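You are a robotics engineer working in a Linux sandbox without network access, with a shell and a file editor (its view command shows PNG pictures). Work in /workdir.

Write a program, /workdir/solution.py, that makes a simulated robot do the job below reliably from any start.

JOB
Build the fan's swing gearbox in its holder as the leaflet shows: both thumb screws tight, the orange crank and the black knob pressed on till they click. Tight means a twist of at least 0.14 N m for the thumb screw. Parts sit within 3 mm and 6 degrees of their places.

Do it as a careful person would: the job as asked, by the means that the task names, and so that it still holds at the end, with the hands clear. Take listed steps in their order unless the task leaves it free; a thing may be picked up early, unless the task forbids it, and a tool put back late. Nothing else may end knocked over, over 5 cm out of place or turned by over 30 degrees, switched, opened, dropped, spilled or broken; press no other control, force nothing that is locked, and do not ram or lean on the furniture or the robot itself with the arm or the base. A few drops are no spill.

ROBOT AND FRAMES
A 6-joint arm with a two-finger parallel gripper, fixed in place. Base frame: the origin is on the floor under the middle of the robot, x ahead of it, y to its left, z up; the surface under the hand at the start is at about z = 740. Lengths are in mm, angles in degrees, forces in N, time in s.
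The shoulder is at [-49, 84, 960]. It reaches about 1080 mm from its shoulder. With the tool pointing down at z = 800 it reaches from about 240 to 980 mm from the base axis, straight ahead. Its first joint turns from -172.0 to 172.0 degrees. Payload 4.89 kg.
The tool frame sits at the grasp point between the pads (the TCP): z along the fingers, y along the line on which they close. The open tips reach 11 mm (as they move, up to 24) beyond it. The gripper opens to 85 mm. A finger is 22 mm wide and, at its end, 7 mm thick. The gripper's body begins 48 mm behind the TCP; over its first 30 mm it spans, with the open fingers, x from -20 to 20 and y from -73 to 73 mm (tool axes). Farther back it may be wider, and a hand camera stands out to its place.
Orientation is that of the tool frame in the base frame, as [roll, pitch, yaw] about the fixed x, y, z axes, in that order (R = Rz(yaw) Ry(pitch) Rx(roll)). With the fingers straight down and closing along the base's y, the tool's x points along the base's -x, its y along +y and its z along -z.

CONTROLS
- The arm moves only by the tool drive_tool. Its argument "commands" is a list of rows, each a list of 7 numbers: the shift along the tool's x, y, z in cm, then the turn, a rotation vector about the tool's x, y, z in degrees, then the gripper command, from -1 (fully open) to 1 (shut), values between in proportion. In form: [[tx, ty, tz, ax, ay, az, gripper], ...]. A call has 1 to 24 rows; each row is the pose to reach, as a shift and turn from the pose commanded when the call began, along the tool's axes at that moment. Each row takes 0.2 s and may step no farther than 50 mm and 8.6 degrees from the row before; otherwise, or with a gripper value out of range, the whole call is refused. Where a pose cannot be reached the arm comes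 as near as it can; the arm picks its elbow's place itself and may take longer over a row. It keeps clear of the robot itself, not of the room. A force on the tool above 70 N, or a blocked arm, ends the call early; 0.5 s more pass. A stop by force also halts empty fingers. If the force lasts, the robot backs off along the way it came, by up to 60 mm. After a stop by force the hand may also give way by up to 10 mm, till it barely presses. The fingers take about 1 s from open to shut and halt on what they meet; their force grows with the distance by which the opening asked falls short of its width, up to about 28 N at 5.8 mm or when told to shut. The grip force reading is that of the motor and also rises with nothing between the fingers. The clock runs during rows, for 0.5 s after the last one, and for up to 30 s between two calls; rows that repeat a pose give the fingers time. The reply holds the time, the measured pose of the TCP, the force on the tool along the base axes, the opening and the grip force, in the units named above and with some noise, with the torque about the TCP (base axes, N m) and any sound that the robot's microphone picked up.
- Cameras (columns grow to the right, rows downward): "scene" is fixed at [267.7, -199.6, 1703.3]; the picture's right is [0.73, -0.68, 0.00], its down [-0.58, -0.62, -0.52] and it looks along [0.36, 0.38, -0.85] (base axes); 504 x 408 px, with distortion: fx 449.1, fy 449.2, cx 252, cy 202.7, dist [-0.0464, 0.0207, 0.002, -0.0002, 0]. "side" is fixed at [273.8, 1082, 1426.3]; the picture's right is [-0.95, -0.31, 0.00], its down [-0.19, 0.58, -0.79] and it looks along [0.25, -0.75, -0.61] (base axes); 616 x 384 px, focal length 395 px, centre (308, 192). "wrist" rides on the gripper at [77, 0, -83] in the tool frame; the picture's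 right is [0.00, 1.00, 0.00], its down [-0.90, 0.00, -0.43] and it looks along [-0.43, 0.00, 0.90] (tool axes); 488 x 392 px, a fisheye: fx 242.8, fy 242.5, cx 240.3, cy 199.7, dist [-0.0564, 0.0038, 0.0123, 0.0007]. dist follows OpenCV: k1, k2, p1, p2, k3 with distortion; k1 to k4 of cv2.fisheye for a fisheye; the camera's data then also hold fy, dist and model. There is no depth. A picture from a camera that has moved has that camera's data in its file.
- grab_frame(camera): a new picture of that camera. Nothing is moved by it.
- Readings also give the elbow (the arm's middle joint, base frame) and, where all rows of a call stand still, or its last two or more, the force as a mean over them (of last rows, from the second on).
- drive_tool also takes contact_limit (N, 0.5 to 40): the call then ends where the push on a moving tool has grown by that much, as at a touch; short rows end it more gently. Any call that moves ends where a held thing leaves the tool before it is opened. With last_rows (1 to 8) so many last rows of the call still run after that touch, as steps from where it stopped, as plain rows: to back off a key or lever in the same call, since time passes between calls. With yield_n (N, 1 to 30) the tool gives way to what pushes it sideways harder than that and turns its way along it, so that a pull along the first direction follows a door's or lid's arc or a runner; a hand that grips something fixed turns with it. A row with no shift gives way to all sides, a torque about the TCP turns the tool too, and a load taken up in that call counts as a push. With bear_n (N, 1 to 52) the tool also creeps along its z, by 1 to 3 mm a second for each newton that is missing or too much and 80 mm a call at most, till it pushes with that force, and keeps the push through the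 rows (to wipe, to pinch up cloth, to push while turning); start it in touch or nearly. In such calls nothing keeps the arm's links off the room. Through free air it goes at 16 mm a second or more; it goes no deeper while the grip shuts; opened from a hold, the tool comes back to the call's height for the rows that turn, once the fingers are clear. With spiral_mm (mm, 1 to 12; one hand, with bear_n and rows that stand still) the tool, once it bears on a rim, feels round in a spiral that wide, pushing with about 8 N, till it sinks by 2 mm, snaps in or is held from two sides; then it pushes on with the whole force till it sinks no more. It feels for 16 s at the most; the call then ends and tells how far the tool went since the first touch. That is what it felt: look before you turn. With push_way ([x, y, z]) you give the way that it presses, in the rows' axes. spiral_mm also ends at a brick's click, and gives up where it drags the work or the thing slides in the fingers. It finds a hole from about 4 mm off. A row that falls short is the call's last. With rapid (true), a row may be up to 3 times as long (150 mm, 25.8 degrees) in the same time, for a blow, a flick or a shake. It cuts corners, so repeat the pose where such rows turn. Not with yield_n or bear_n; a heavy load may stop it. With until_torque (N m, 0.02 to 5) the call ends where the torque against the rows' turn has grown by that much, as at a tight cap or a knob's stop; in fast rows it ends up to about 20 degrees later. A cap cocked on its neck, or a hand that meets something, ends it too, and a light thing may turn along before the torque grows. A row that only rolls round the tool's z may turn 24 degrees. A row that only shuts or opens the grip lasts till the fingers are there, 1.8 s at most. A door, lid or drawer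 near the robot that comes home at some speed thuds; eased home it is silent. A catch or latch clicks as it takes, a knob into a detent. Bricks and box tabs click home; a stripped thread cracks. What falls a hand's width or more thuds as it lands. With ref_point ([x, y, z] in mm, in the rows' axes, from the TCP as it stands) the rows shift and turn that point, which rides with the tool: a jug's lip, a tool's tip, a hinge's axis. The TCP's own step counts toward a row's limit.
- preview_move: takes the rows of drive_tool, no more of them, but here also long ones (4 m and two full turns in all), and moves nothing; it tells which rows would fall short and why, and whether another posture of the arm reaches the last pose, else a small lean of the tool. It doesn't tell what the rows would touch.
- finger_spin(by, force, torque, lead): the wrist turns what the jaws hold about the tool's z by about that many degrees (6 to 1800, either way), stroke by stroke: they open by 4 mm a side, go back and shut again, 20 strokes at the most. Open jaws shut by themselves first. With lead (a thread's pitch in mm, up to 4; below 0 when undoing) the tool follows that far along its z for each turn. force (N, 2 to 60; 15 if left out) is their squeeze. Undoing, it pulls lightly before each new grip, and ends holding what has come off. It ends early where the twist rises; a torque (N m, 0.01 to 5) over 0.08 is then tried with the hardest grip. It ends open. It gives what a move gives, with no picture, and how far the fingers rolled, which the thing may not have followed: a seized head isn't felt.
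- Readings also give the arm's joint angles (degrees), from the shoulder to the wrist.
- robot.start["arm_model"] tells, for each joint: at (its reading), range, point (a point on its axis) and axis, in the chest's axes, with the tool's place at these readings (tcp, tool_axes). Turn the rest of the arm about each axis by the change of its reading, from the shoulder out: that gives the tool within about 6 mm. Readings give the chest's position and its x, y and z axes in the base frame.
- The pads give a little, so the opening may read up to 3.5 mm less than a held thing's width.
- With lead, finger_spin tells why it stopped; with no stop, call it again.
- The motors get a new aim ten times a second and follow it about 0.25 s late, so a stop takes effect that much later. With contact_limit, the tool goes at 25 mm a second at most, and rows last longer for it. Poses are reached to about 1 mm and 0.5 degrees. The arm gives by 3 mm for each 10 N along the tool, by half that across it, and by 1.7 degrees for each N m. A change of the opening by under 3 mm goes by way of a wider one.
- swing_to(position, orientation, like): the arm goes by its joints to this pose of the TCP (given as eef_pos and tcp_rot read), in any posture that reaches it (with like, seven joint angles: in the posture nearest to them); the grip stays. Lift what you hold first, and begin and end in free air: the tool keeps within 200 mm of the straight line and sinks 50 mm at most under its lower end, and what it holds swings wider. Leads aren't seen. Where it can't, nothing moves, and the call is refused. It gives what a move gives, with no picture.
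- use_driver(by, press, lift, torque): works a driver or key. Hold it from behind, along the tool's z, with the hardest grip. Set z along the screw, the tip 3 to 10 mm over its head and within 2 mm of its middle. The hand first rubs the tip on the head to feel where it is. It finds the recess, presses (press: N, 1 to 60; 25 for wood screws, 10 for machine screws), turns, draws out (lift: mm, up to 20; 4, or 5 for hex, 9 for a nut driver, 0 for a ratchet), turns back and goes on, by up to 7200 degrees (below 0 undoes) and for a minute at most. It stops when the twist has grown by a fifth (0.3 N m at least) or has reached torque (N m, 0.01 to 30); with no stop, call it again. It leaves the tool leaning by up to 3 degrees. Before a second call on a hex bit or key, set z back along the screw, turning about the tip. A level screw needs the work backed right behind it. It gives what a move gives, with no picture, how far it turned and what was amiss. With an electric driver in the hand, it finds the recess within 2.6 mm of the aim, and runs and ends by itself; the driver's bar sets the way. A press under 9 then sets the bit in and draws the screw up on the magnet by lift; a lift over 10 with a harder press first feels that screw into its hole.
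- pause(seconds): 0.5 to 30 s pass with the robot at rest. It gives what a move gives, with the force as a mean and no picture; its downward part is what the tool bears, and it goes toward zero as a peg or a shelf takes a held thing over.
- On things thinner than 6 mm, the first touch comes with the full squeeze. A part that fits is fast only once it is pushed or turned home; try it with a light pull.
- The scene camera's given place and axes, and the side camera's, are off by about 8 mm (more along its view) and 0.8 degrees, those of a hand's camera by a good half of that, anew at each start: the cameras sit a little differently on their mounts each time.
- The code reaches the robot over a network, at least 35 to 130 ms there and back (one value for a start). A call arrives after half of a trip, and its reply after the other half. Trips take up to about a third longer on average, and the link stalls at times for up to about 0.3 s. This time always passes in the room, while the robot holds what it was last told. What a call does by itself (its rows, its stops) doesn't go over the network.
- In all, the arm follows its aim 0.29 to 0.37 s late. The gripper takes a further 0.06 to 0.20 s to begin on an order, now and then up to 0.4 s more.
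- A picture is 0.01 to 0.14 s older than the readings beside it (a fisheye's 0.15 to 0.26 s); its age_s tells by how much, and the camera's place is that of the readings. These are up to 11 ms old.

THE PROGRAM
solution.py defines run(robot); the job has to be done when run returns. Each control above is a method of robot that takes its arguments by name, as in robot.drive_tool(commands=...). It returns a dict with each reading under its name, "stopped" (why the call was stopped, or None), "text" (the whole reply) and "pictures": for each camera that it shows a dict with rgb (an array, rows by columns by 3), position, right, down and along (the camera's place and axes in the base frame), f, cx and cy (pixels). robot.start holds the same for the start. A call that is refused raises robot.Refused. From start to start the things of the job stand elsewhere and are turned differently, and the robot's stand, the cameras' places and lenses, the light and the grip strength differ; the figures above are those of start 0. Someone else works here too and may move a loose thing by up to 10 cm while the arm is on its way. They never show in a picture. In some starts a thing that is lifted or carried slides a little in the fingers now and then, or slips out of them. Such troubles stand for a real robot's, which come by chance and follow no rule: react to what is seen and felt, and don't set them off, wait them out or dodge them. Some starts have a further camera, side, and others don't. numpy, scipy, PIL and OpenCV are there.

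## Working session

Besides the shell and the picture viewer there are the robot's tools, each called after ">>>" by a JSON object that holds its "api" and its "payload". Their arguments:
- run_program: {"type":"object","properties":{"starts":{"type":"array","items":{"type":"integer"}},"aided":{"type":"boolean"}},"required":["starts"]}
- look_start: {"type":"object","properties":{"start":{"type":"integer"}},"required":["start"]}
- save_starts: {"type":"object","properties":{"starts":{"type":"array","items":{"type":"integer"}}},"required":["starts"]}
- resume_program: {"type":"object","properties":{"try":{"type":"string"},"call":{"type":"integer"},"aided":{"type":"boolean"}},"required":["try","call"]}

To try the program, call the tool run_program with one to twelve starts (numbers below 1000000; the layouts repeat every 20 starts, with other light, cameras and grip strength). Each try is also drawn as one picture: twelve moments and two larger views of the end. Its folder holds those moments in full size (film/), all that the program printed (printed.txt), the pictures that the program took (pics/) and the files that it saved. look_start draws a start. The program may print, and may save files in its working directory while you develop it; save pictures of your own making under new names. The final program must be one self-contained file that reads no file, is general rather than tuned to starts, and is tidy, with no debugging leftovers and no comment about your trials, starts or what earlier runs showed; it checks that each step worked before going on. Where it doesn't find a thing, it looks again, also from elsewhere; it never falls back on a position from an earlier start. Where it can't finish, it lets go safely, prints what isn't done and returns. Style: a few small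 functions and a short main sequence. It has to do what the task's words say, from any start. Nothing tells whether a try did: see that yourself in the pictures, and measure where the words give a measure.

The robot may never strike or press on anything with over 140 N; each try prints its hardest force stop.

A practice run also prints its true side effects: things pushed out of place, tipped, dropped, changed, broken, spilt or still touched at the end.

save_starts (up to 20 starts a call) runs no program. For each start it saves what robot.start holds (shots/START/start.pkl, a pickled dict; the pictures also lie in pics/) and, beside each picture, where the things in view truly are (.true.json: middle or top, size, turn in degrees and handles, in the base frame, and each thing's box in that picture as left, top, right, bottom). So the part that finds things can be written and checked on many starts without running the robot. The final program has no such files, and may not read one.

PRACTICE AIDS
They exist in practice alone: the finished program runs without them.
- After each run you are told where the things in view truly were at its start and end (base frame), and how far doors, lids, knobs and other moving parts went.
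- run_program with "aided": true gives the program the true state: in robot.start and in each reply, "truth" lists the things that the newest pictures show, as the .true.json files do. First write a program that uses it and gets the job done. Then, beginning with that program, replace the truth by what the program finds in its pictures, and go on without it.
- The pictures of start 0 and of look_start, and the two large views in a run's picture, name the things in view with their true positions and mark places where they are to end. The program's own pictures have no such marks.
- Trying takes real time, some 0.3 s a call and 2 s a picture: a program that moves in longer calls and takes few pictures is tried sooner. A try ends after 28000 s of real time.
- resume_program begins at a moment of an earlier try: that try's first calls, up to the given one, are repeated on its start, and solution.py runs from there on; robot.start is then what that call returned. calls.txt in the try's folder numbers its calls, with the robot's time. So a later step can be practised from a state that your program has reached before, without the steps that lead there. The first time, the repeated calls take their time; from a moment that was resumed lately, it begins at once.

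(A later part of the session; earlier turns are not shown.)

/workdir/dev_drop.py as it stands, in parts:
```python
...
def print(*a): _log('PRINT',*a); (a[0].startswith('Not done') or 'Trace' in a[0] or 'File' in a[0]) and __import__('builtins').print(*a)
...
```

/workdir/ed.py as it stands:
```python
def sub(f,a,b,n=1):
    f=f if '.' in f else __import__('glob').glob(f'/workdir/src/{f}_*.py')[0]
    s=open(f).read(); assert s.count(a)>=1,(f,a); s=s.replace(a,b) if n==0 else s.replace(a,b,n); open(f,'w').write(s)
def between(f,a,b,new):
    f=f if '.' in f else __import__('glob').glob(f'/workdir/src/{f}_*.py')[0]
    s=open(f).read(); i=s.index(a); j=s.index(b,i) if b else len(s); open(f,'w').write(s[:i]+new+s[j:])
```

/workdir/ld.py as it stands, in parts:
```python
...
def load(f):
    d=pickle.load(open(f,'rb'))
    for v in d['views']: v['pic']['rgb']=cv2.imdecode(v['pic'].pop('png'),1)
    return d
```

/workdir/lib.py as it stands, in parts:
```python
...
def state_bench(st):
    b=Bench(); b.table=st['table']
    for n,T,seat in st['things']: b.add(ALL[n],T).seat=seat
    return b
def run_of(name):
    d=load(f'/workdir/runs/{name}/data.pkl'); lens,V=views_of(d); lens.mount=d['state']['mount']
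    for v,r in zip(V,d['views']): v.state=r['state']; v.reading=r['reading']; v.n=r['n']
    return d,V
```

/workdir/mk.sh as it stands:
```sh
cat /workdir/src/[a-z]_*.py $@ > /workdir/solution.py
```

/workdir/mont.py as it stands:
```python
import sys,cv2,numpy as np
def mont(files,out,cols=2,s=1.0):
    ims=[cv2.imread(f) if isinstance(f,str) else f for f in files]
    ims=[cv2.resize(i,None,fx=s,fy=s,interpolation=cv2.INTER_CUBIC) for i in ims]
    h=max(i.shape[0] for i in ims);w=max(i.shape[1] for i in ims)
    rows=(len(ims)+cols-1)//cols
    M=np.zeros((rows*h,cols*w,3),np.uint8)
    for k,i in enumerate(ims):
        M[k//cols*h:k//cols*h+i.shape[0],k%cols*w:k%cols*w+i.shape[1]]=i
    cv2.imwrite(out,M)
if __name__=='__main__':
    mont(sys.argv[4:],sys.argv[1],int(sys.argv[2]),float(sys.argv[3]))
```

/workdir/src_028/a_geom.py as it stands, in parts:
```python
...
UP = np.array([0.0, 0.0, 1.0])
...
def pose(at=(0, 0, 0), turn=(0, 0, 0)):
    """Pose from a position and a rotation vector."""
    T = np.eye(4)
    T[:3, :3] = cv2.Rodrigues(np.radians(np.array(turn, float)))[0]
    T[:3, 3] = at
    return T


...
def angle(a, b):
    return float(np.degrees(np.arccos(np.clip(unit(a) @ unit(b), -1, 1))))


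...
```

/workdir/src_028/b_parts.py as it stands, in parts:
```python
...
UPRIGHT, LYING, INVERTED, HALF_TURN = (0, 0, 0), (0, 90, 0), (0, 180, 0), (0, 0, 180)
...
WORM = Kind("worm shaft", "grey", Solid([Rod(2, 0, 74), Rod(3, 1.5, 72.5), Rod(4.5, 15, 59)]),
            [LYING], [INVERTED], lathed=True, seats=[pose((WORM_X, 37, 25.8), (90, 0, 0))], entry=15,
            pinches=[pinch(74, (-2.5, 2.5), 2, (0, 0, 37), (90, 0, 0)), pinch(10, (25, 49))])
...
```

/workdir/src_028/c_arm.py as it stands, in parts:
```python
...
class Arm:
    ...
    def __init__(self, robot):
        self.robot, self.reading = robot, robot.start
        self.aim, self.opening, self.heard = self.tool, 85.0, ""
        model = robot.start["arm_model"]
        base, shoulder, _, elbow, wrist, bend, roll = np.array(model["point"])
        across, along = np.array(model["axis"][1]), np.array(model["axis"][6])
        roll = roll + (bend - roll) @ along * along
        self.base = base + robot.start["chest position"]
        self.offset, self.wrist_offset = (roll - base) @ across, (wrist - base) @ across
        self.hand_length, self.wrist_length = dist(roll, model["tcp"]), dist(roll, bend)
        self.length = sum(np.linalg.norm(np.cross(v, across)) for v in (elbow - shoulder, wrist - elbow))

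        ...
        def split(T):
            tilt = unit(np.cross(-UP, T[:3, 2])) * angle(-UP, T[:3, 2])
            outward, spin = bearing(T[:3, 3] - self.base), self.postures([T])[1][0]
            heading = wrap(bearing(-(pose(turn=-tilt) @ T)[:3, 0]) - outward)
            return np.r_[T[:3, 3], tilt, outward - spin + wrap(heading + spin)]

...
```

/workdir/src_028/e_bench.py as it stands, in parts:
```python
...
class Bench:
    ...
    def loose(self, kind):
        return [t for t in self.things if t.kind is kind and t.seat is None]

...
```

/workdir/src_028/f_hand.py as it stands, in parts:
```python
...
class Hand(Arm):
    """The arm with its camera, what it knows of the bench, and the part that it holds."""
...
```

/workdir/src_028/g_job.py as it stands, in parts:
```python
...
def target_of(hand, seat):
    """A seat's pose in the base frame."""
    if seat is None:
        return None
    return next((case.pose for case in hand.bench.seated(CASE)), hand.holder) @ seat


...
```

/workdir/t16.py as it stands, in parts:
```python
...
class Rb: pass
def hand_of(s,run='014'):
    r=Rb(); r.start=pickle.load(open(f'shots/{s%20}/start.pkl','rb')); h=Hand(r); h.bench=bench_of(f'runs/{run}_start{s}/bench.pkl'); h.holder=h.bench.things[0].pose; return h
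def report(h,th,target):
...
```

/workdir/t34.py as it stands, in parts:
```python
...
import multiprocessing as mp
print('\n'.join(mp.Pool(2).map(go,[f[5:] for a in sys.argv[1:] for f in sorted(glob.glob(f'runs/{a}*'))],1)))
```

View /workdir/v/a.png

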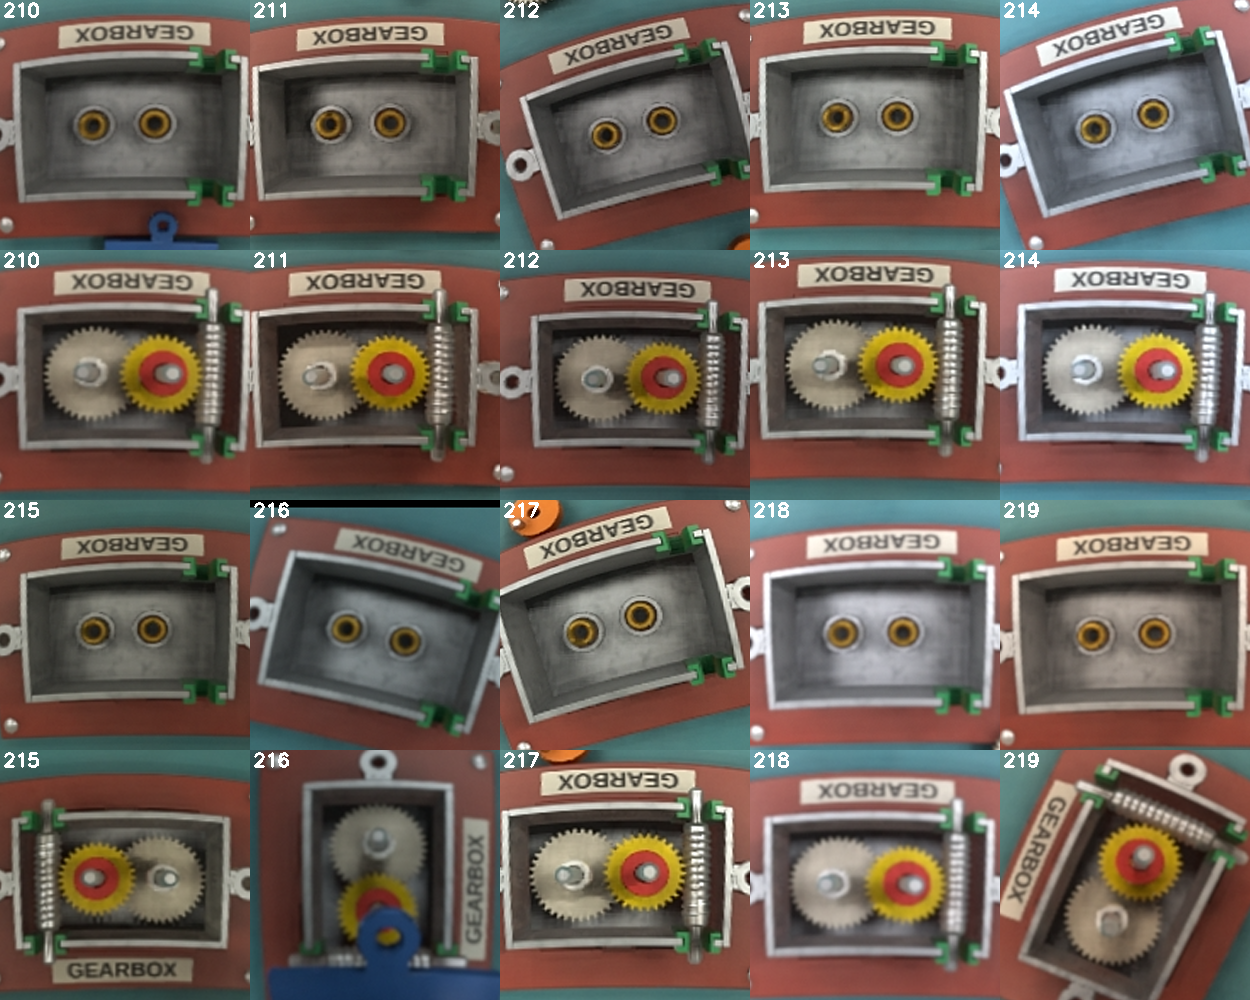

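>>> {"api": "run_program", "payload": {"starts": [220,221,222,223,224,225,226,227,228,229], "aided": false}}

```text
start 220: the program ran to its end; ended at 1028 s after 468 calls; force stops 0; side effects: none; picture: runs/029_start220/film.png
truly, at the start (base frame, mm): gear case middle [441.0, 519.0, 759.0], turned 128.0 degrees; brass bush middle [723.0, 156.0, 746.0], turned -82.0 degrees; brass bush middle [361.0, 199.0, 746.0], turned -68.0 degrees; worm saddle middle [612.0, 528.0, 750.0], turned -69.0 degrees; worm saddle middle [587.0, 616.0, 750.0], turned -35.0 degrees; large gear middle [498.0, 225.0, 767.0], turned 86.0 degrees; clutch spindle middle [700.0, 30.0, 780.0], turned -90.0 degrees; worm wheel middle [834.0, 76.0, 743.0], turned 34.0 degrees; clutch collar middle [610.0, 377.0, 743.0], turned -71.0 degrees; gear sleeve middle [772.0, -116.0, 747.0], turned 51.0 degrees; worm shaft middle [660.0, 591.0, 756.0], turned -90.0 degrees; gearbox cover middle [547.0, 687.0, 746.0], turned -168.0 degrees; thumb screw middle [466.0, 47.0, 755.0], turned 175.0 degrees; thumb screw middle [625.0, -7.0, 755.0], turned -27.0 degrees; pull knob middle [470.0, 329.0, 751.0], turned -22.0 degrees; swing crank middle [492.0, 158.0, 749.0], turned 53.0 degrees
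truly, at the end (base frame, mm): gear case middle [613.0, 250.0, 769.0], turned -90.0 degrees; brass bush middle [610.0, 260.0, 760.0], turned -75.0 degrees; brass bush middle [610.0, 233.0, 760.0], turned -50.0 degrees; worm saddle middle [583.0, 280.0, 778.0], turned -90.0 degrees; worm saddle middle [636.0, 280.0, 778.0], turned 90.0 degrees; large gear middle [610.0, 233.0, 783.0], turned 76.0 degrees; clutch spindle middle [611.0, 260.0, 787.0], turned -81.0 degrees; worm wheel middle [610.0, 259.0, 776.0], turned 33.0 degrees; clutch collar middle [610.0, 260.0, 783.0], turned -49.0 degrees; gear sleeve middle [610.0, 233.0, 779.0], turned 71.0 degrees; worm shaft middle [611.0, 280.0, 776.0], turned -90.0 degrees; gearbox cover middle [611.0, 250.0, 794.0], turned -90.0 degrees; thumb screw middle [610.0, 199.0, 794.0], turned 140.0 degrees; thumb screw middle [610.0, 301.0, 794.0], turned -67.0 degrees; pull knob middle [611.0, 260.0, 819.0], turned -29.0 degrees; swing crank middle [610.0, 233.0, 809.0], turned -90.0 degrees

start 221: the program ran to its end; ended at 1024 s after 463 calls; force stops 0; side effects: none; picture: runs/029_start221/film.png
truly, at the start (base frame, mm): gear case middle [24.0, 570.0, 759.0], turned -66.0 degrees; brass bush middle [367.0, 787.0, 746.0], turned -17.0 degrees; brass bush middle [6.0, 887.0, 746.0], turned -71.0 degrees; worm saddle middle [282.0, 903.0, 750.0], turned 105.0 degrees; worm saddle middle [128.0, 747.0, 750.0], turned -56.0 degrees; large gear middle [380.0, 421.0, 767.0], turned 64.0 degrees; clutch spindle middle [474.0, 587.0, 780.0], turned -45.0 degrees; worm wheel middle [233.0, 560.0, 743.0], turned -66.0 degrees; clutch collar middle [426.0, 380.0, 743.0], turned 64.0 degrees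; gear sleeve middle [462.0, 471.0, 747.0], turned -55.0 degrees; worm shaft middle [49.0, 955.0, 756.0], turned -45.0 degrees; gearbox cover middle [213.0, 859.0, 756.0], turned 143.0 degrees; thumb screw middle [348.0, 656.0, 755.0], turned 104.0 degrees; thumb screw middle [342.0, 491.0, 755.0], turned -23.0 degrees; pull knob middle [370.0, 735.0, 751.0], turned -70.0 degrees; swing crank middle [262.0, 388.0, 749.0], turned -89.0 degrees
truly, at the end (base frame, mm): gear case middle [257.0, 681.0, 769.0], turned -45.0 degrees; worm saddle middle [215.0, 682.0, 778.0], turned 135.0 degrees; large gear middle [267.0, 668.0, 783.0], turned 65.0 degrees; clutch spindle middle [248.0, 686.0, 787.0], turned -46.0 degrees; worm wheel middle [248.0, 686.0, 776.0], turned -30.0 degrees; clutch collar middle [248.0, 686.0, 783.0], turned 36.0 degrees; gear sleeve middle [267.0, 668.0, 779.0], turned -106.0 degrees; worm shaft middle [234.0, 701.0, 776.0], turned -45.0 degrees; gearbox cover middle [255.0, 679.0, 794.0], turned -45.0 degrees; thumb screw middle [291.0, 643.0, 794.0], turned 49.0 degrees; thumb screw middle [219.0, 715.0, 794.0], turned -69.0 degrees; pull knob middle [248.0, 686.0, 819.0], turned -74.0 degrees; swing crank middle [267.0, 668.0, 809.0], turned -45.0 degrees; leaflet middle [493.0, 893.0, 873.0], turned -39.0 degrees

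start 222: the program ran to its end; ended at 1046 s after 458 calls; force stops 0; side effects: none; picture: runs/029_start222/film.png
truly, at the start (base frame, mm): gear case middle [-19.0, 670.0, 759.0], turned -10.0 degrees; brass bush middle [190.0, 779.0, 746.0], turned -74.0 degrees; brass bush middle [151.0, 648.0, 746.0], turned -29.0 degrees; worm saddle middle [229.0, 451.0, 750.0], turned 111.0 degrees; worm saddle middle [197.0, 474.0, 750.0], turned 94.0 degrees; large gear middle [336.0, 465.0, 767.0], turned -138.0 degrees; clutch spindle middle [545.0, 516.0, 780.0], turned -45.0 degrees; worm wheel middle [443.0, 435.0, 743.0], turned -160.0 degrees; clutch collar middle [507.0, 630.0, 743.0], turned 173.0 degrees; gear sleeve middle [686.0, 430.0, 747.0], turned 122.0 degrees; worm shaft middle [120.0, 884.0, 756.0], turned -45.0 degrees; gearbox cover middle [212.0, 809.0, 755.0], turned 154.0 degrees; thumb screw middle [346.0, 384.0, 755.0], turned 171.0 degrees; thumb screw middle [441.0, 511.0, 755.0], turned -53.0 degrees; pull knob middle [560.0, 412.0, 751.0], turned -20.0 degrees; swing crank middle [443.0, 359.0, 749.0], turned 120.0 degrees
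truly, at the end (base frame, mm): gear case middle [328.0, 610.0, 769.0], turned -45.0 degrees; brass bush middle [318.0, 615.0, 760.0], turned -99.0 degrees; brass bush middle [337.0, 596.0, 760.0], turned -4.0 degrees; worm saddle middle [322.0, 648.0, 778.0], turned 135.0 degrees; worm saddle middle [285.0, 610.0, 778.0], turned 135.0 degrees; large gear middle [337.0, 596.0, 783.0], turned -130.0 degrees; clutch spindle middle [318.0, 615.0, 787.0], turned -49.0 degrees; worm wheel middle [318.0, 615.0, 776.0], turned 164.0 degrees; clutch collar middle [318.0, 615.0, 783.0], turned -151.0 degrees; gear sleeve middle [337.0, 596.0, 779.0], turned 90.0 degrees; worm shaft middle [303.0, 629.0, 776.0], turned -45.0 degrees; gearbox cover middle [326.0, 608.0, 794.0], turned -45.0 degrees; thumb screw middle [289.0, 644.0, 794.0], turned 128.0 degrees; thumb screw middle [362.0, 572.0, 794.0], turned -98.0 degrees; pull knob middle [318.0, 616.0, 819.0], turned -12.0 degrees; swing crank middle [337.0, 596.0, 809.0], turned -43.0 degrees

start 223: the program ran to its end; ended at 1189 s after 512 calls; force stops 0; side effects: none; picture: runs/029_start223/film.png
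truly, at the start (base frame, mm): gear case middle [195.0, 564.0, 759.0], turned -111.0 degrees; brass bush middle [253.0, 633.0, 746.0], turned -112.0 degrees; brass bush middle [174.0, 791.0, 746.0], turned 99.0 degrees; worm saddle middle [113.0, 815.0, 750.0], turned 25.0 degrees; worm saddle middle [88.0, 772.0, 750.0], turned -114.0 degrees; large gear middle [323.0, 707.0, 777.0], turned 56.0 degrees; clutch spindle middle [580.0, 551.0, 780.0], turned -45.0 degrees; worm wheel middle [450.0, 734.0, 743.0], turned -19.0 degrees; clutch collar middle [284.0, 716.0, 743.0], turned -144.0 degrees; gear sleeve middle [389.0, 516.0, 747.0], turned -23.0 degrees; worm shaft middle [155.0, 920.0, 756.0], turned -45.0 degrees; gearbox cover middle [385.0, 781.0, 746.0], turned -134.0 degrees; thumb screw middle [473.0, 549.0, 755.0], turned -171.0 degrees; thumb screw middle [527.0, 671.0, 755.0], turned 168.0 degrees; pull knob middle [450.0, 462.0, 751.0], turned 87.0 degrees; swing crank middle [383.0, 445.0, 749.0], turned 97.0 degrees
truly, at the end (base frame, mm): gear case middle [363.0, 646.0, 769.0], turned -45.0 degrees; brass bush middle [373.0, 632.0, 760.0], turned -67.0 degrees; brass bush middle [354.0, 651.0, 760.0], turned 95.0 degrees; worm saddle middle [320.0, 646.0, 778.0], turned -45.0 degrees; worm saddle middle [357.0, 684.0, 778.0], turned -45.0 degrees; large gear middle [373.0, 632.0, 783.0], turned 53.0 degrees; clutch spindle middle [354.0, 651.0, 787.0], turned -41.0 degrees; worm wheel middle [354.0, 650.0, 776.0], turned 14.0 degrees; clutch collar middle [354.0, 651.0, 783.0], turned -154.0 degrees; worm shaft middle [339.0, 665.0, 776.0], turned 136.0 degrees; gearbox cover middle [360.0, 644.0, 794.0], turned -45.0 degrees; thumb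 screw middle [397.0, 608.0, 794.0], turned 151.0 degrees; thumb screw middle [325.0, 679.0, 794.0], turned 127.0 degrees; pull knob middle [354.0, 651.0, 819.0], turned 82.0 degrees; swing crank middle [372.0, 632.0, 809.0], turned -44.0 degrees; leaflet middle [611.0, 858.0, 873.0], turned -49.0 degrees
Trying to fit the worm saddle: it slipped out of the fingers.
Trying to fit the worm shaft: it slipped out of the fingers.

start 224: the program ran to its end; ended at 1042 s after 467 calls; force stops 0; side effects: none; picture: runs/029_start224/film.png
truly, at the start (base frame, mm): gear case middle [242.0, 718.0, 759.0], turned -160.0 degrees; brass bush middle [88.0, 893.0, 746.0], turned 171.0 degrees; brass bush middle [158.0, 891.0, 746.0], turned 138.0 degrees; worm saddle middle [387.0, 559.0, 750.0], turned 115.0 degrees; worm saddle middle [184.0, 797.0, 750.0], turned -100.0 degrees; large gear middle [604.0, 472.0, 767.0], turned 95.0 degrees; clutch spindle middle [651.0, 622.0, 780.0], turned -45.0 degrees; worm wheel middle [578.0, 797.0, 743.0], turned 52.0 degrees; clutch collar middle [817.0, 632.0, 743.0], turned 12.0 degrees; gear sleeve middle [574.0, 402.0, 747.0], turned 85.0 degrees; worm shaft middle [226.0, 990.0, 756.0], turned -45.0 degrees; gearbox cover middle [362.0, 819.0, 752.0], turned 99.0 degrees; thumb screw middle [455.0, 624.0, 755.0], turned 23.0 degrees; thumb screw middle [591.0, 642.0, 760.0], turned -145.0 degrees; pull knob middle [551.0, 603.0, 751.0], turned -150.0 degrees; swing crank middle [557.0, 545.0, 749.0], turned -81.0 degrees
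truly, at the end (base frame, mm): gear case middle [434.0, 716.0, 769.0], turned -45.0 degrees; brass bush middle [424.0, 721.0, 760.0], turned 171.0 degrees; brass bush middle [443.0, 703.0, 760.0], turned 172.0 degrees; worm saddle middle [391.0, 717.0, 778.0], turned 135.0 degrees; worm saddle middle [428.0, 755.0, 778.0], turned -45.0 degrees; clutch spindle middle [425.0, 721.0, 787.0], turned -41.0 degrees; worm wheel middle [424.0, 721.0, 776.0], turned 91.0 degrees; clutch collar middle [424.0, 721.0, 783.0], turned -35.0 degrees; worm shaft middle [409.0, 735.0, 776.0], turned -45.0 degrees; gearbox cover middle [431.0, 715.0, 794.0], turned -45.0 degrees; thumb screw middle [468.0, 678.0, 794.0], turned -21.0 degrees; thumb screw middle [395.0, 750.0, 794.0], turned 174.0 degrees; pull knob middle [424.0, 721.0, 819.0], turned -157.0 degrees; swing crank middle [443.0, 703.0, 809.0], turned -45.0 degrees; leaflet middle [605.0, 1012.0, 873.0], turned -51.0 degrees

start 225: the program ran to its end; ended at 1081 s after 496 calls; force stops 0; side effects: none; picture: runs/029_start225/film.png
truly, at the start (base frame, mm): gear case middle [171.0, 556.0, 759.0], turned 42.0 degrees; brass bush middle [499.0, 547.0, 746.0], turned -82.0 degrees; brass bush middle [431.0, 573.0, 746.0], turned -32.0 degrees; worm saddle middle [249.0, 608.0, 750.0], turned 4.0 degrees; worm saddle middle [95.0, 863.0, 750.0], turned 96.0 degrees; large gear middle [204.0, 664.0, 767.0], turned -122.0 degrees; clutch spindle middle [580.0, 551.0, 780.0], turned -45.0 degrees; worm wheel middle [446.0, 532.0, 743.0], turned 52.0 degrees; clutch collar middle [722.0, 496.0, 743.0], turned -97.0 degrees; gear sleeve middle [512.0, 364.0, 747.0], turned -91.0 degrees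; worm shaft middle [155.0, 920.0, 756.0], turned -45.0 degrees; gearbox cover middle [1.0, 599.0, 746.0], turned -40.0 degrees; thumb screw middle [671.0, 538.0, 755.0], turned 59.0 degrees; thumb screw middle [333.0, 391.0, 755.0], turned 87.0 degrees; pull knob middle [390.0, 800.0, 751.0], turned 108.0 degrees; swing crank middle [436.0, 753.0, 749.0], turned -146.0 degrees
truly, at the end (base frame, mm): gear case middle [363.0, 646.0, 769.0], turned -45.0 degrees; worm saddle middle [320.0, 646.0, 778.0], turned 135.0 degrees; worm saddle middle [358.0, 683.0, 778.0], turned 135.0 degrees; large gear middle [372.0, 632.0, 783.0], turned -102.0 degrees; clutch spindle middle [353.0, 650.0, 787.0], turned -48.0 degrees; worm wheel middle [354.0, 650.0, 776.0], turned 105.0 degrees; worm shaft middle [340.0, 665.0, 776.0], turned -45.0 degrees; gearbox cover middle [361.0, 643.0, 794.0], turned -44.0 degrees; thumb screw middle [325.0, 679.0, 794.0], turned 138.0 degrees; thumb screw middle [397.0, 608.0, 794.0], turned 38.0 degrees; pull knob middle [353.0, 650.0, 819.0], turned 109.0 degrees; swing crank middle [373.0, 632.0, 809.0], turned -44.0 degrees; leaflet middle [593.0, 856.0, 873.0], turned -42.0 degrees
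Trying to fit the worm saddle: it slipped out of the fingers.

start 226: the program ran to its end; ended at 1017 s after 460 calls; force stops 0; side effects: none; picture: runs/029_start226/film.png
truly, at the start (base frame, mm): gear case middle [571.0, 423.0, 759.0], turned 5.0 degrees; brass bush middle [674.0, 353.0, 746.0], turned 147.0 degrees; brass bush middle [383.0, 376.0, 746.0], turned -124.0 degrees; worm saddle middle [388.0, 304.0, 750.0], turned -150.0 degrees; worm saddle middle [497.0, 586.0, 750.0], turned 72.0 degrees; large gear middle [774.0, 238.0, 767.0], turned 86.0 degrees; clutch spindle middle [700.0, 30.0, 780.0], turned -90.0 degrees; worm wheel middle [446.0, 175.0, 743.0], turned -25.0 degrees; clutch collar middle [512.0, -92.0, 743.0], turned 94.0 degrees; gear sleeve middle [581.0, -10.0, 747.0], turned 26.0 degrees; worm shaft middle [660.0, 591.0, 756.0], turned -90.0 degrees; gearbox cover middle [828.0, 599.0, 746.0], turned -91.0 degrees; thumb screw middle [786.0, 182.0, 755.0], turned 81.0 degrees; thumb screw middle [586.0, 101.0, 755.0], turned -108.0 degrees; pull knob middle [515.0, 335.0, 751.0], turned 62.0 degrees; swing crank middle [423.0, 97.0, 749.0], turned -53.0 degrees
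truly, at the end (base frame, mm): gear case middle [613.0, 250.0, 769.0], turned -90.0 degrees; worm saddle middle [636.0, 281.0, 778.0], turned -90.0 degrees; worm saddle middle [583.0, 281.0, 778.0], turned 90.0 degrees; large gear middle [610.0, 233.0, 783.0], turned 82.0 degrees; clutch spindle middle [610.0, 261.0, 787.0], turned -91.0 degrees; worm wheel middle [610.0, 260.0, 776.0], turned 31.0 degrees; worm shaft middle [608.0, 281.0, 776.0], turned -90.0 degrees; gearbox cover middle [610.0, 250.0, 794.0], turned -90.0 degrees; thumb screw middle [610.0, 301.0, 794.0], turned 31.0 degrees; thumb screw middle [610.0, 199.0, 794.0], turned -152.0 degrees; pull knob middle [610.0, 261.0, 819.0], turned 69.0 degrees; swing crank middle [610.0, 233.0, 809.0], turned -90.0 degrees; leaflet middle [938.0, 280.0, 873.0], turned -92.0 degrees

start 227: the program ran to its end; ended at 1034 s after 464 calls; force stops 0; side effects: none; picture: runs/029_start227/film.png
truly, at the start (base frame, mm): gear case middle [504.0, 543.0, 759.0], turned 160.0 degrees; brass bush middle [567.0, 147.0, 746.0], turned 36.0 degrees; brass bush middle [411.0, 249.0, 746.0], turned -86.0 degrees; worm saddle middle [586.0, 421.0, 750.0], turned 108.0 degrees; worm saddle middle [659.0, 744.0, 750.0], turned 16.0 degrees; large gear middle [556.0, -48.0, 767.0], turned -116.0 degrees; clutch spindle middle [700.0, 80.0, 780.0], turned -90.0 degrees; worm wheel middle [725.0, 395.0, 743.0], turned -95.0 degrees; clutch collar middle [624.0, 438.0, 743.0], turned 22.0 degrees; gear sleeve middle [408.0, 155.0, 747.0], turned 7.0 degrees; worm shaft middle [660.0, 641.0, 756.0], turned -90.0 degrees; gearbox cover middle [724.0, 274.0, 746.0], turned -2.0 degrees;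 thumb screw middle [516.0, 205.0, 755.0], turned 3.0 degrees; thumb screw middle [484.0, 156.0, 755.0], turned 134.0 degrees; pull knob middle [524.0, 408.0, 751.0], turned 130.0 degrees; swing crank middle [608.0, 82.0, 749.0], turned 31.0 degrees
truly, at the end (base frame, mm): gear case middle [613.0, 300.0, 769.0], turned -90.0 degrees; brass bush middle [610.0, 284.0, 760.0], turned 77.0 degrees; brass bush middle [610.0, 310.0, 760.0], turned -90.0 degrees; worm saddle middle [636.0, 331.0, 778.0], turned 90.0 degrees; worm saddle middle [583.0, 331.0, 778.0], turned 90.0 degrees; large gear middle [610.0, 283.0, 783.0], turned -140.0 degrees; clutch spindle middle [611.0, 310.0, 787.0], turned -86.0 degrees; worm wheel middle [611.0, 311.0, 776.0], turned -106.0 degrees; clutch collar middle [610.0, 311.0, 783.0], turned 62.0 degrees; gear sleeve middle [610.0, 283.0, 779.0], turned 65.0 degrees; worm shaft middle [611.0, 331.0, 776.0], turned -90.0 degrees; gearbox cover middle [611.0, 300.0, 794.0], turned -90.0 degrees; thumb screw middle [610.0, 351.0, 794.0], turned -19.0 degrees; thumb screw middle [610.0, 249.0, 794.0], turned 90.0 degrees; pull knob middle [610.0, 310.0, 819.0], turned 131.0 degrees; swing crank middle [610.0, 283.0, 809.0], turned -90.0 degrees

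start 228: the program ran to its end; ended at 1053 s after 465 calls; force stops 0; side effects: none; picture: runs/029_start228/film.png
truly, at the start (base frame, mm): gear case middle [143.0, 591.0, 759.0], turned 9.0 degrees; brass bush middle [184.0, 687.0, 746.0], turned 116.0 degrees; brass bush middle [492.0, 513.0, 746.0], turned -166.0 degrees; worm saddle middle [128.0, 727.0, 750.0], turned -57.0 degrees; worm saddle middle [356.0, 865.0, 750.0], turned 106.0 degrees; large gear middle [506.0, 343.0, 767.0], turned -87.0 degrees; clutch spindle middle [580.0, 481.0, 780.0], turned -45.0 degrees; worm wheel middle [277.0, 295.0, 743.0], turned 32.0 degrees; clutch collar middle [242.0, 642.0, 743.0], turned 54.0 degrees; gear sleeve middle [298.0, 511.0, 747.0], turned -67.0 degrees; worm shaft middle [155.0, 849.0, 756.0], turned -45.0 degrees; gearbox cover middle [407.0, 662.0, 752.0], turned 93.0 degrees; thumb screw middle [570.0, 531.0, 760.0], turned 120.0 degrees; thumb screw middle [504.0, 442.0, 755.0], turned 22.0 degrees; pull knob middle [446.0, 750.0, 751.0], turned -50.0 degrees; swing crank middle [423.0, 406.0, 749.0], turned 110.0 degrees
truly, at the end (base frame, mm): gear case middle [363.0, 575.0, 769.0], turned -45.0 degrees; brass bush middle [372.0, 561.0, 760.0], turned 131.0 degrees; brass bush middle [354.0, 580.0, 760.0], turned -162.0 degrees; worm saddle middle [357.0, 613.0, 778.0], turned -45.0 degrees; worm saddle middle [320.0, 575.0, 778.0], turned 135.0 degrees; large gear middle [372.0, 561.0, 783.0], turned -110.0 degrees; clutch spindle middle [354.0, 579.0, 787.0], turned -33.0 degrees; worm wheel middle [354.0, 579.0, 776.0], turned -27.0 degrees; clutch collar middle [354.0, 579.0, 783.0], turned 98.0 degrees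; gear sleeve middle [372.0, 561.0, 779.0], turned -3.0 degrees; worm shaft middle [338.0, 593.0, 776.0], turned -44.0 degrees; gearbox cover middle [361.0, 573.0, 794.0], turned -45.0 degrees; thumb screw middle [325.0, 608.0, 794.0], turned 85.0 degrees; thumb screw middle [397.0, 537.0, 794.0], turned -27.0 degrees; pull knob middle [354.0, 580.0, 819.0], turned -49.0 degrees; swing crank middle [372.0, 561.0, 809.0], turned -45.0 degrees

start 229: the program ran to its end; ended at 1050 s after 457 calls; force stops 0; side effects: none; picture: runs/029_start229/film.png
truly, at the start (base frame, mm): gear case middle [607.0, 737.0, 759.0], turned 162.0 degrees; brass bush middle [625.0, 294.0, 746.0], turned 24.0 degrees; worm saddle middle [571.0, 515.0, 750.0], turned 169.0 degrees; worm saddle middle [896.0, 662.0, 750.0], turned -144.0 degrees; large gear middle [662.0, 71.0, 767.0], turned 31.0 degrees; clutch spindle middle [800.0, 130.0, 780.0], turned -90.0 degrees; worm wheel middle [821.0, 301.0, 743.0], turned -166.0 degrees; clutch collar middle [732.0, 188.0, 743.0], turned -117.0 degrees; gear sleeve middle [863.0, 119.0, 747.0], turned 100.0 degrees; worm shaft middle [760.0, 691.0, 756.0], turned -90.0 degrees; gearbox cover middle [534.0, 327.0, 746.0], turned -107.0 degrees; thumb screw middle [676.0, 202.0, 755.0], turned -132.0 degrees; thumb screw middle [879.0, 154.0, 755.0], turned 8.0 degrees; pull knob middle [607.0, 59.0, 751.0], turned 174.0 degrees; swing crank middle [500.0, 111.0, 749.0], turned 18.0 degrees
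truly, at the end (base frame, mm): gear case middle [713.0, 350.0, 769.0], turned -90.0 degrees; worm saddle middle [737.0, 381.0, 778.0], turned -90.0 degrees; worm saddle middle [684.0, 381.0, 778.0], turned -90.0 degrees; large gear middle [711.0, 334.0, 783.0], turned 40.0 degrees; clutch spindle middle [710.0, 360.0, 787.0], turned -98.0 degrees; worm wheel middle [710.0, 360.0, 776.0], turned -123.0 degrees; clutch collar middle [710.0, 360.0, 783.0], turned -57.0 degrees; worm shaft middle [710.0, 381.0, 776.0], turned -90.0 degrees; gearbox cover middle [710.0, 350.0, 794.0], turned -90.0 degrees; thumb screw middle [710.0, 299.0, 794.0], turned -180.0 degrees; thumb screw middle [710.0, 401.0, 794.0], turned -24.0 degrees; pull knob middle [710.0, 360.0, 819.0], turned -153.0 degrees; swing crank middle [711.0, 334.0, 809.0], turned -90.0 degrees; leaflet middle [1035.0, 416.0, 873.0], turned -85.0 degrees
```

```bash
cd /workdir && export OMP_NUM_THREADS=1 OPENBLAS_NUM_THREADS=1 && PYTHONPATH=. python - <<'E'
from ed import sub, between
sub('b','[LYING], [INVERTED], lathed=True, seats','[LYING], lathed=True, seats')
sub('f','flips, found = [0] if kind.lathed else [0, 180], []','flips, found = [0] if kind.lathed and kind is not WORM else [0, 180], []')
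sub('g','def approach(hand, thing, views, seat):','''def keep_way_round(hand, worm):
    """Both ends of the worm look alike; tell its pose so that it goes in without being turned end for end."""
    if angle(worm.pose[:3, 2], target_of(hand, WORM.seats[0])[:3, 2]) > 90:
        worm.pose = worm.pose @ pose(WORM.solid.hi[2] * UP, INVERTED)


def approach(hand, thing, views, seat):''')
sub('g','''    grasp, width = approach(hand, thing, views, seat)''','''    if thing.kind is WORM:
        keep_way_round(hand, thing)
    grasp, width = approach(hand, thing, views, seat)''')
E
cat > t35.py <<'E'
# plans for the worm, from logged states
from t16 import *
def go(name):
    try: d=load(f'/workdir/runs/{name}/data.pkl')
    except Exception: return []
    V=d['views']; s=int(name.split('start')[1]); o=[]
    for a,v in zip(V,V[1:]):
        if a['tag'][:2]==('worm shaft','locate') and v['tag']==('worm shaft','take'):
            r=Rb(); r.start=pickle.load(open(f'shots/{s%20}/start.pkl','rb')); h=Hand(r); h.bench=state_bench(v['state']); h.holder=v['state']['holder']; h.base=h.base-r.start['chest position']+v['reading']['chest position']
            th=h.bench.loose(WORM)[0]
            if 'keep_way_round' in globals(): keep_way_round(h,th)
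            w=report(h,th,target_of(h,WORM.seats[0])); o.append(name[:3]+'_'+name[9:]+' '+w[16:19]+w[w.find(' lean'):].replace('final ','').replace('tilt 90 ','').replace('lean ',''))
    return o
import multiprocessing as mp
print('\n'.join(sum(mp.Pool(2).map(go,[f[5:] for a in sys.argv[1:] for f in sorted(glob.glob(f'runs/{a}*'))],1),[])))
E
SRC=src_028 python t35.py 020 021 022 023 024 027 > /tmp/o1.txt; python t35.py 020 021 022 023 024 027 > /tmp/o2.txt; wc -l /tmp/o2.txt; paste -d'|' /tmp/o1.txt /tmp/o2.txt | awk -F'|' '{a=$1; b=$2; sub(/ t[0-9.]+$/,"",a); sub(/ t[0-9.]+$/,"",b); gsub(/-0 /,"0 ",a); gsub(/-0 /,"0 ",b); if(a!=b) print}'
```

```text
48 /tmp/o2.txt
```

```bash
cd /workdir && paste -d'|' /tmp/o1.txt /tmp/o2.txt | grep -E "024_(6[78]|7)|027_45"; awk '{print $2,$6}' /tmp/o2.txt | sort | uniq -c; python show3.py 029_start223 155 920 756 90 112 175 75 214
```

```text
024_67 w74 0/0 head 180 True drop 0.0 room 9.5 cost 0.3 t0.8|024_67 w74 0/0 head 180 True drop 0.0 room 9.5 cost 0.3 t1.3
024_67 w74 0/0 head 180 True drop 0.0 room 9.5 cost 0.3 t2.5|024_67 w74 0/0 head 180 True drop 0.0 room 9.5 cost 0.3 t4.2
024_68 w74 0/0 head -180 True drop 0.0 room 9.5 cost 0.4 t0.9|024_68 w74 0/0 head -180 True drop 0.0 room 9.5 cost 0.4 t1.6
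024_68 w74 2/0 head -180 True drop 0.0 room 9.5 cost 0.4 t2.6|024_68 w74 2/0 head -180 True drop 0.0 room 9.5 cost 0.4 t4.5
024_70 w74 15/0 head -180 True drop 0.0 room 9.5 cost 0.4 t3.6|024_70 w74 15/0 head -180 True drop 0.0 room 9.5 cost 0.4 t4.3
024_70 w74 15/0 head -180 True drop 0.0 room 9.5 cost 0.4 t2.7|024_70 w74 15/0 head -180 True drop 0.0 room 9.5 cost 0.4 t3.7
024_71 w74 0/0 head 180 True drop 0.0 room 9.5 cost 0.4 t1.0|024_71 w74 0/0 head 180 True drop 0.0 room 9.5 cost 0.4 t1.4
024_71 w74 0/0 head 180 True drop 0.0 room 9.5 cost 0.4 t0.5|024_71 w74 0/0 head 180 True drop 0.0 room 9.5 cost 0.4 t0.6
027_45 w74 15/0 head 180 True drop 0.0 room 9.5 cost 0.4 t1.6|027_45 w74 15/0 head 180 True drop 0.0 room 9.5 cost 0.4 t2.1
027_45 w74 0/0 head 180 True drop 0.0 room 9.5 cost 0.4 t2.2|027_45 w74 0/0 head 180 True drop 0.0 room 9.5 cost 0.4 t3.3
     48 w74 True
3
```

View /workdir/v/a.png

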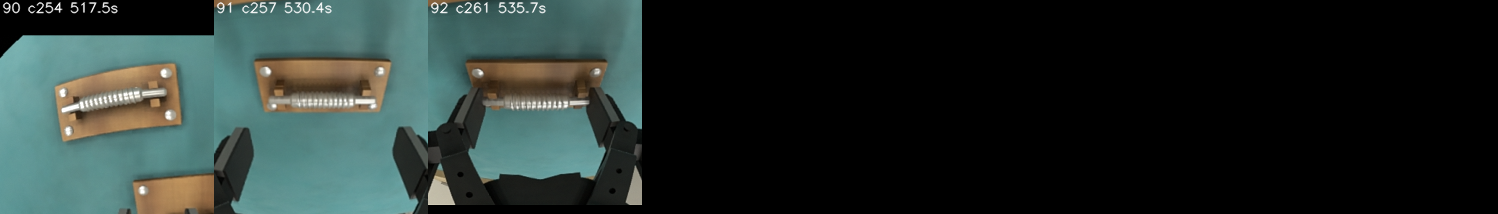

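```bash
cd /workdir && sh mk.sh && awk 'length>120{print FILENAME":"FNR": "$0}' solution.py; grep -cE "pickle|truth|_log|open\(" solution.py; diff sol_028.py solution.py
```

```text
0
259c259
<             [LYING], [INVERTED], lathed=True, seats=[pose((WORM_X, 37, 25.8), (90, 0, 0))], entry=15,
---
>             [LYING], lathed=True, seats=[pose((WORM_X, 37, 25.8), (90, 0, 0))], entry=15,
968c968
<     flips, found = [0] if kind.lathed else [0, 180], []
---
>     flips, found = [0] if kind.lathed and kind is not WORM else [0, 180], []
1212a1213,1218
> def keep_way_round(hand, worm):
>     """Both ends of the worm look alike; tell its pose so that it goes in without being turned end for end."""
>     if angle(worm.pose[:3, 2], target_of(hand, WORM.seats[0])[:3, 2]) > 90:
>         worm.pose = worm.pose @ pose(WORM.solid.hi[2] * UP, INVERTED)
> 
> 
1229a1236,1237
>     if thing.kind is WORM:
>         keep_way_round(hand, thing)
```

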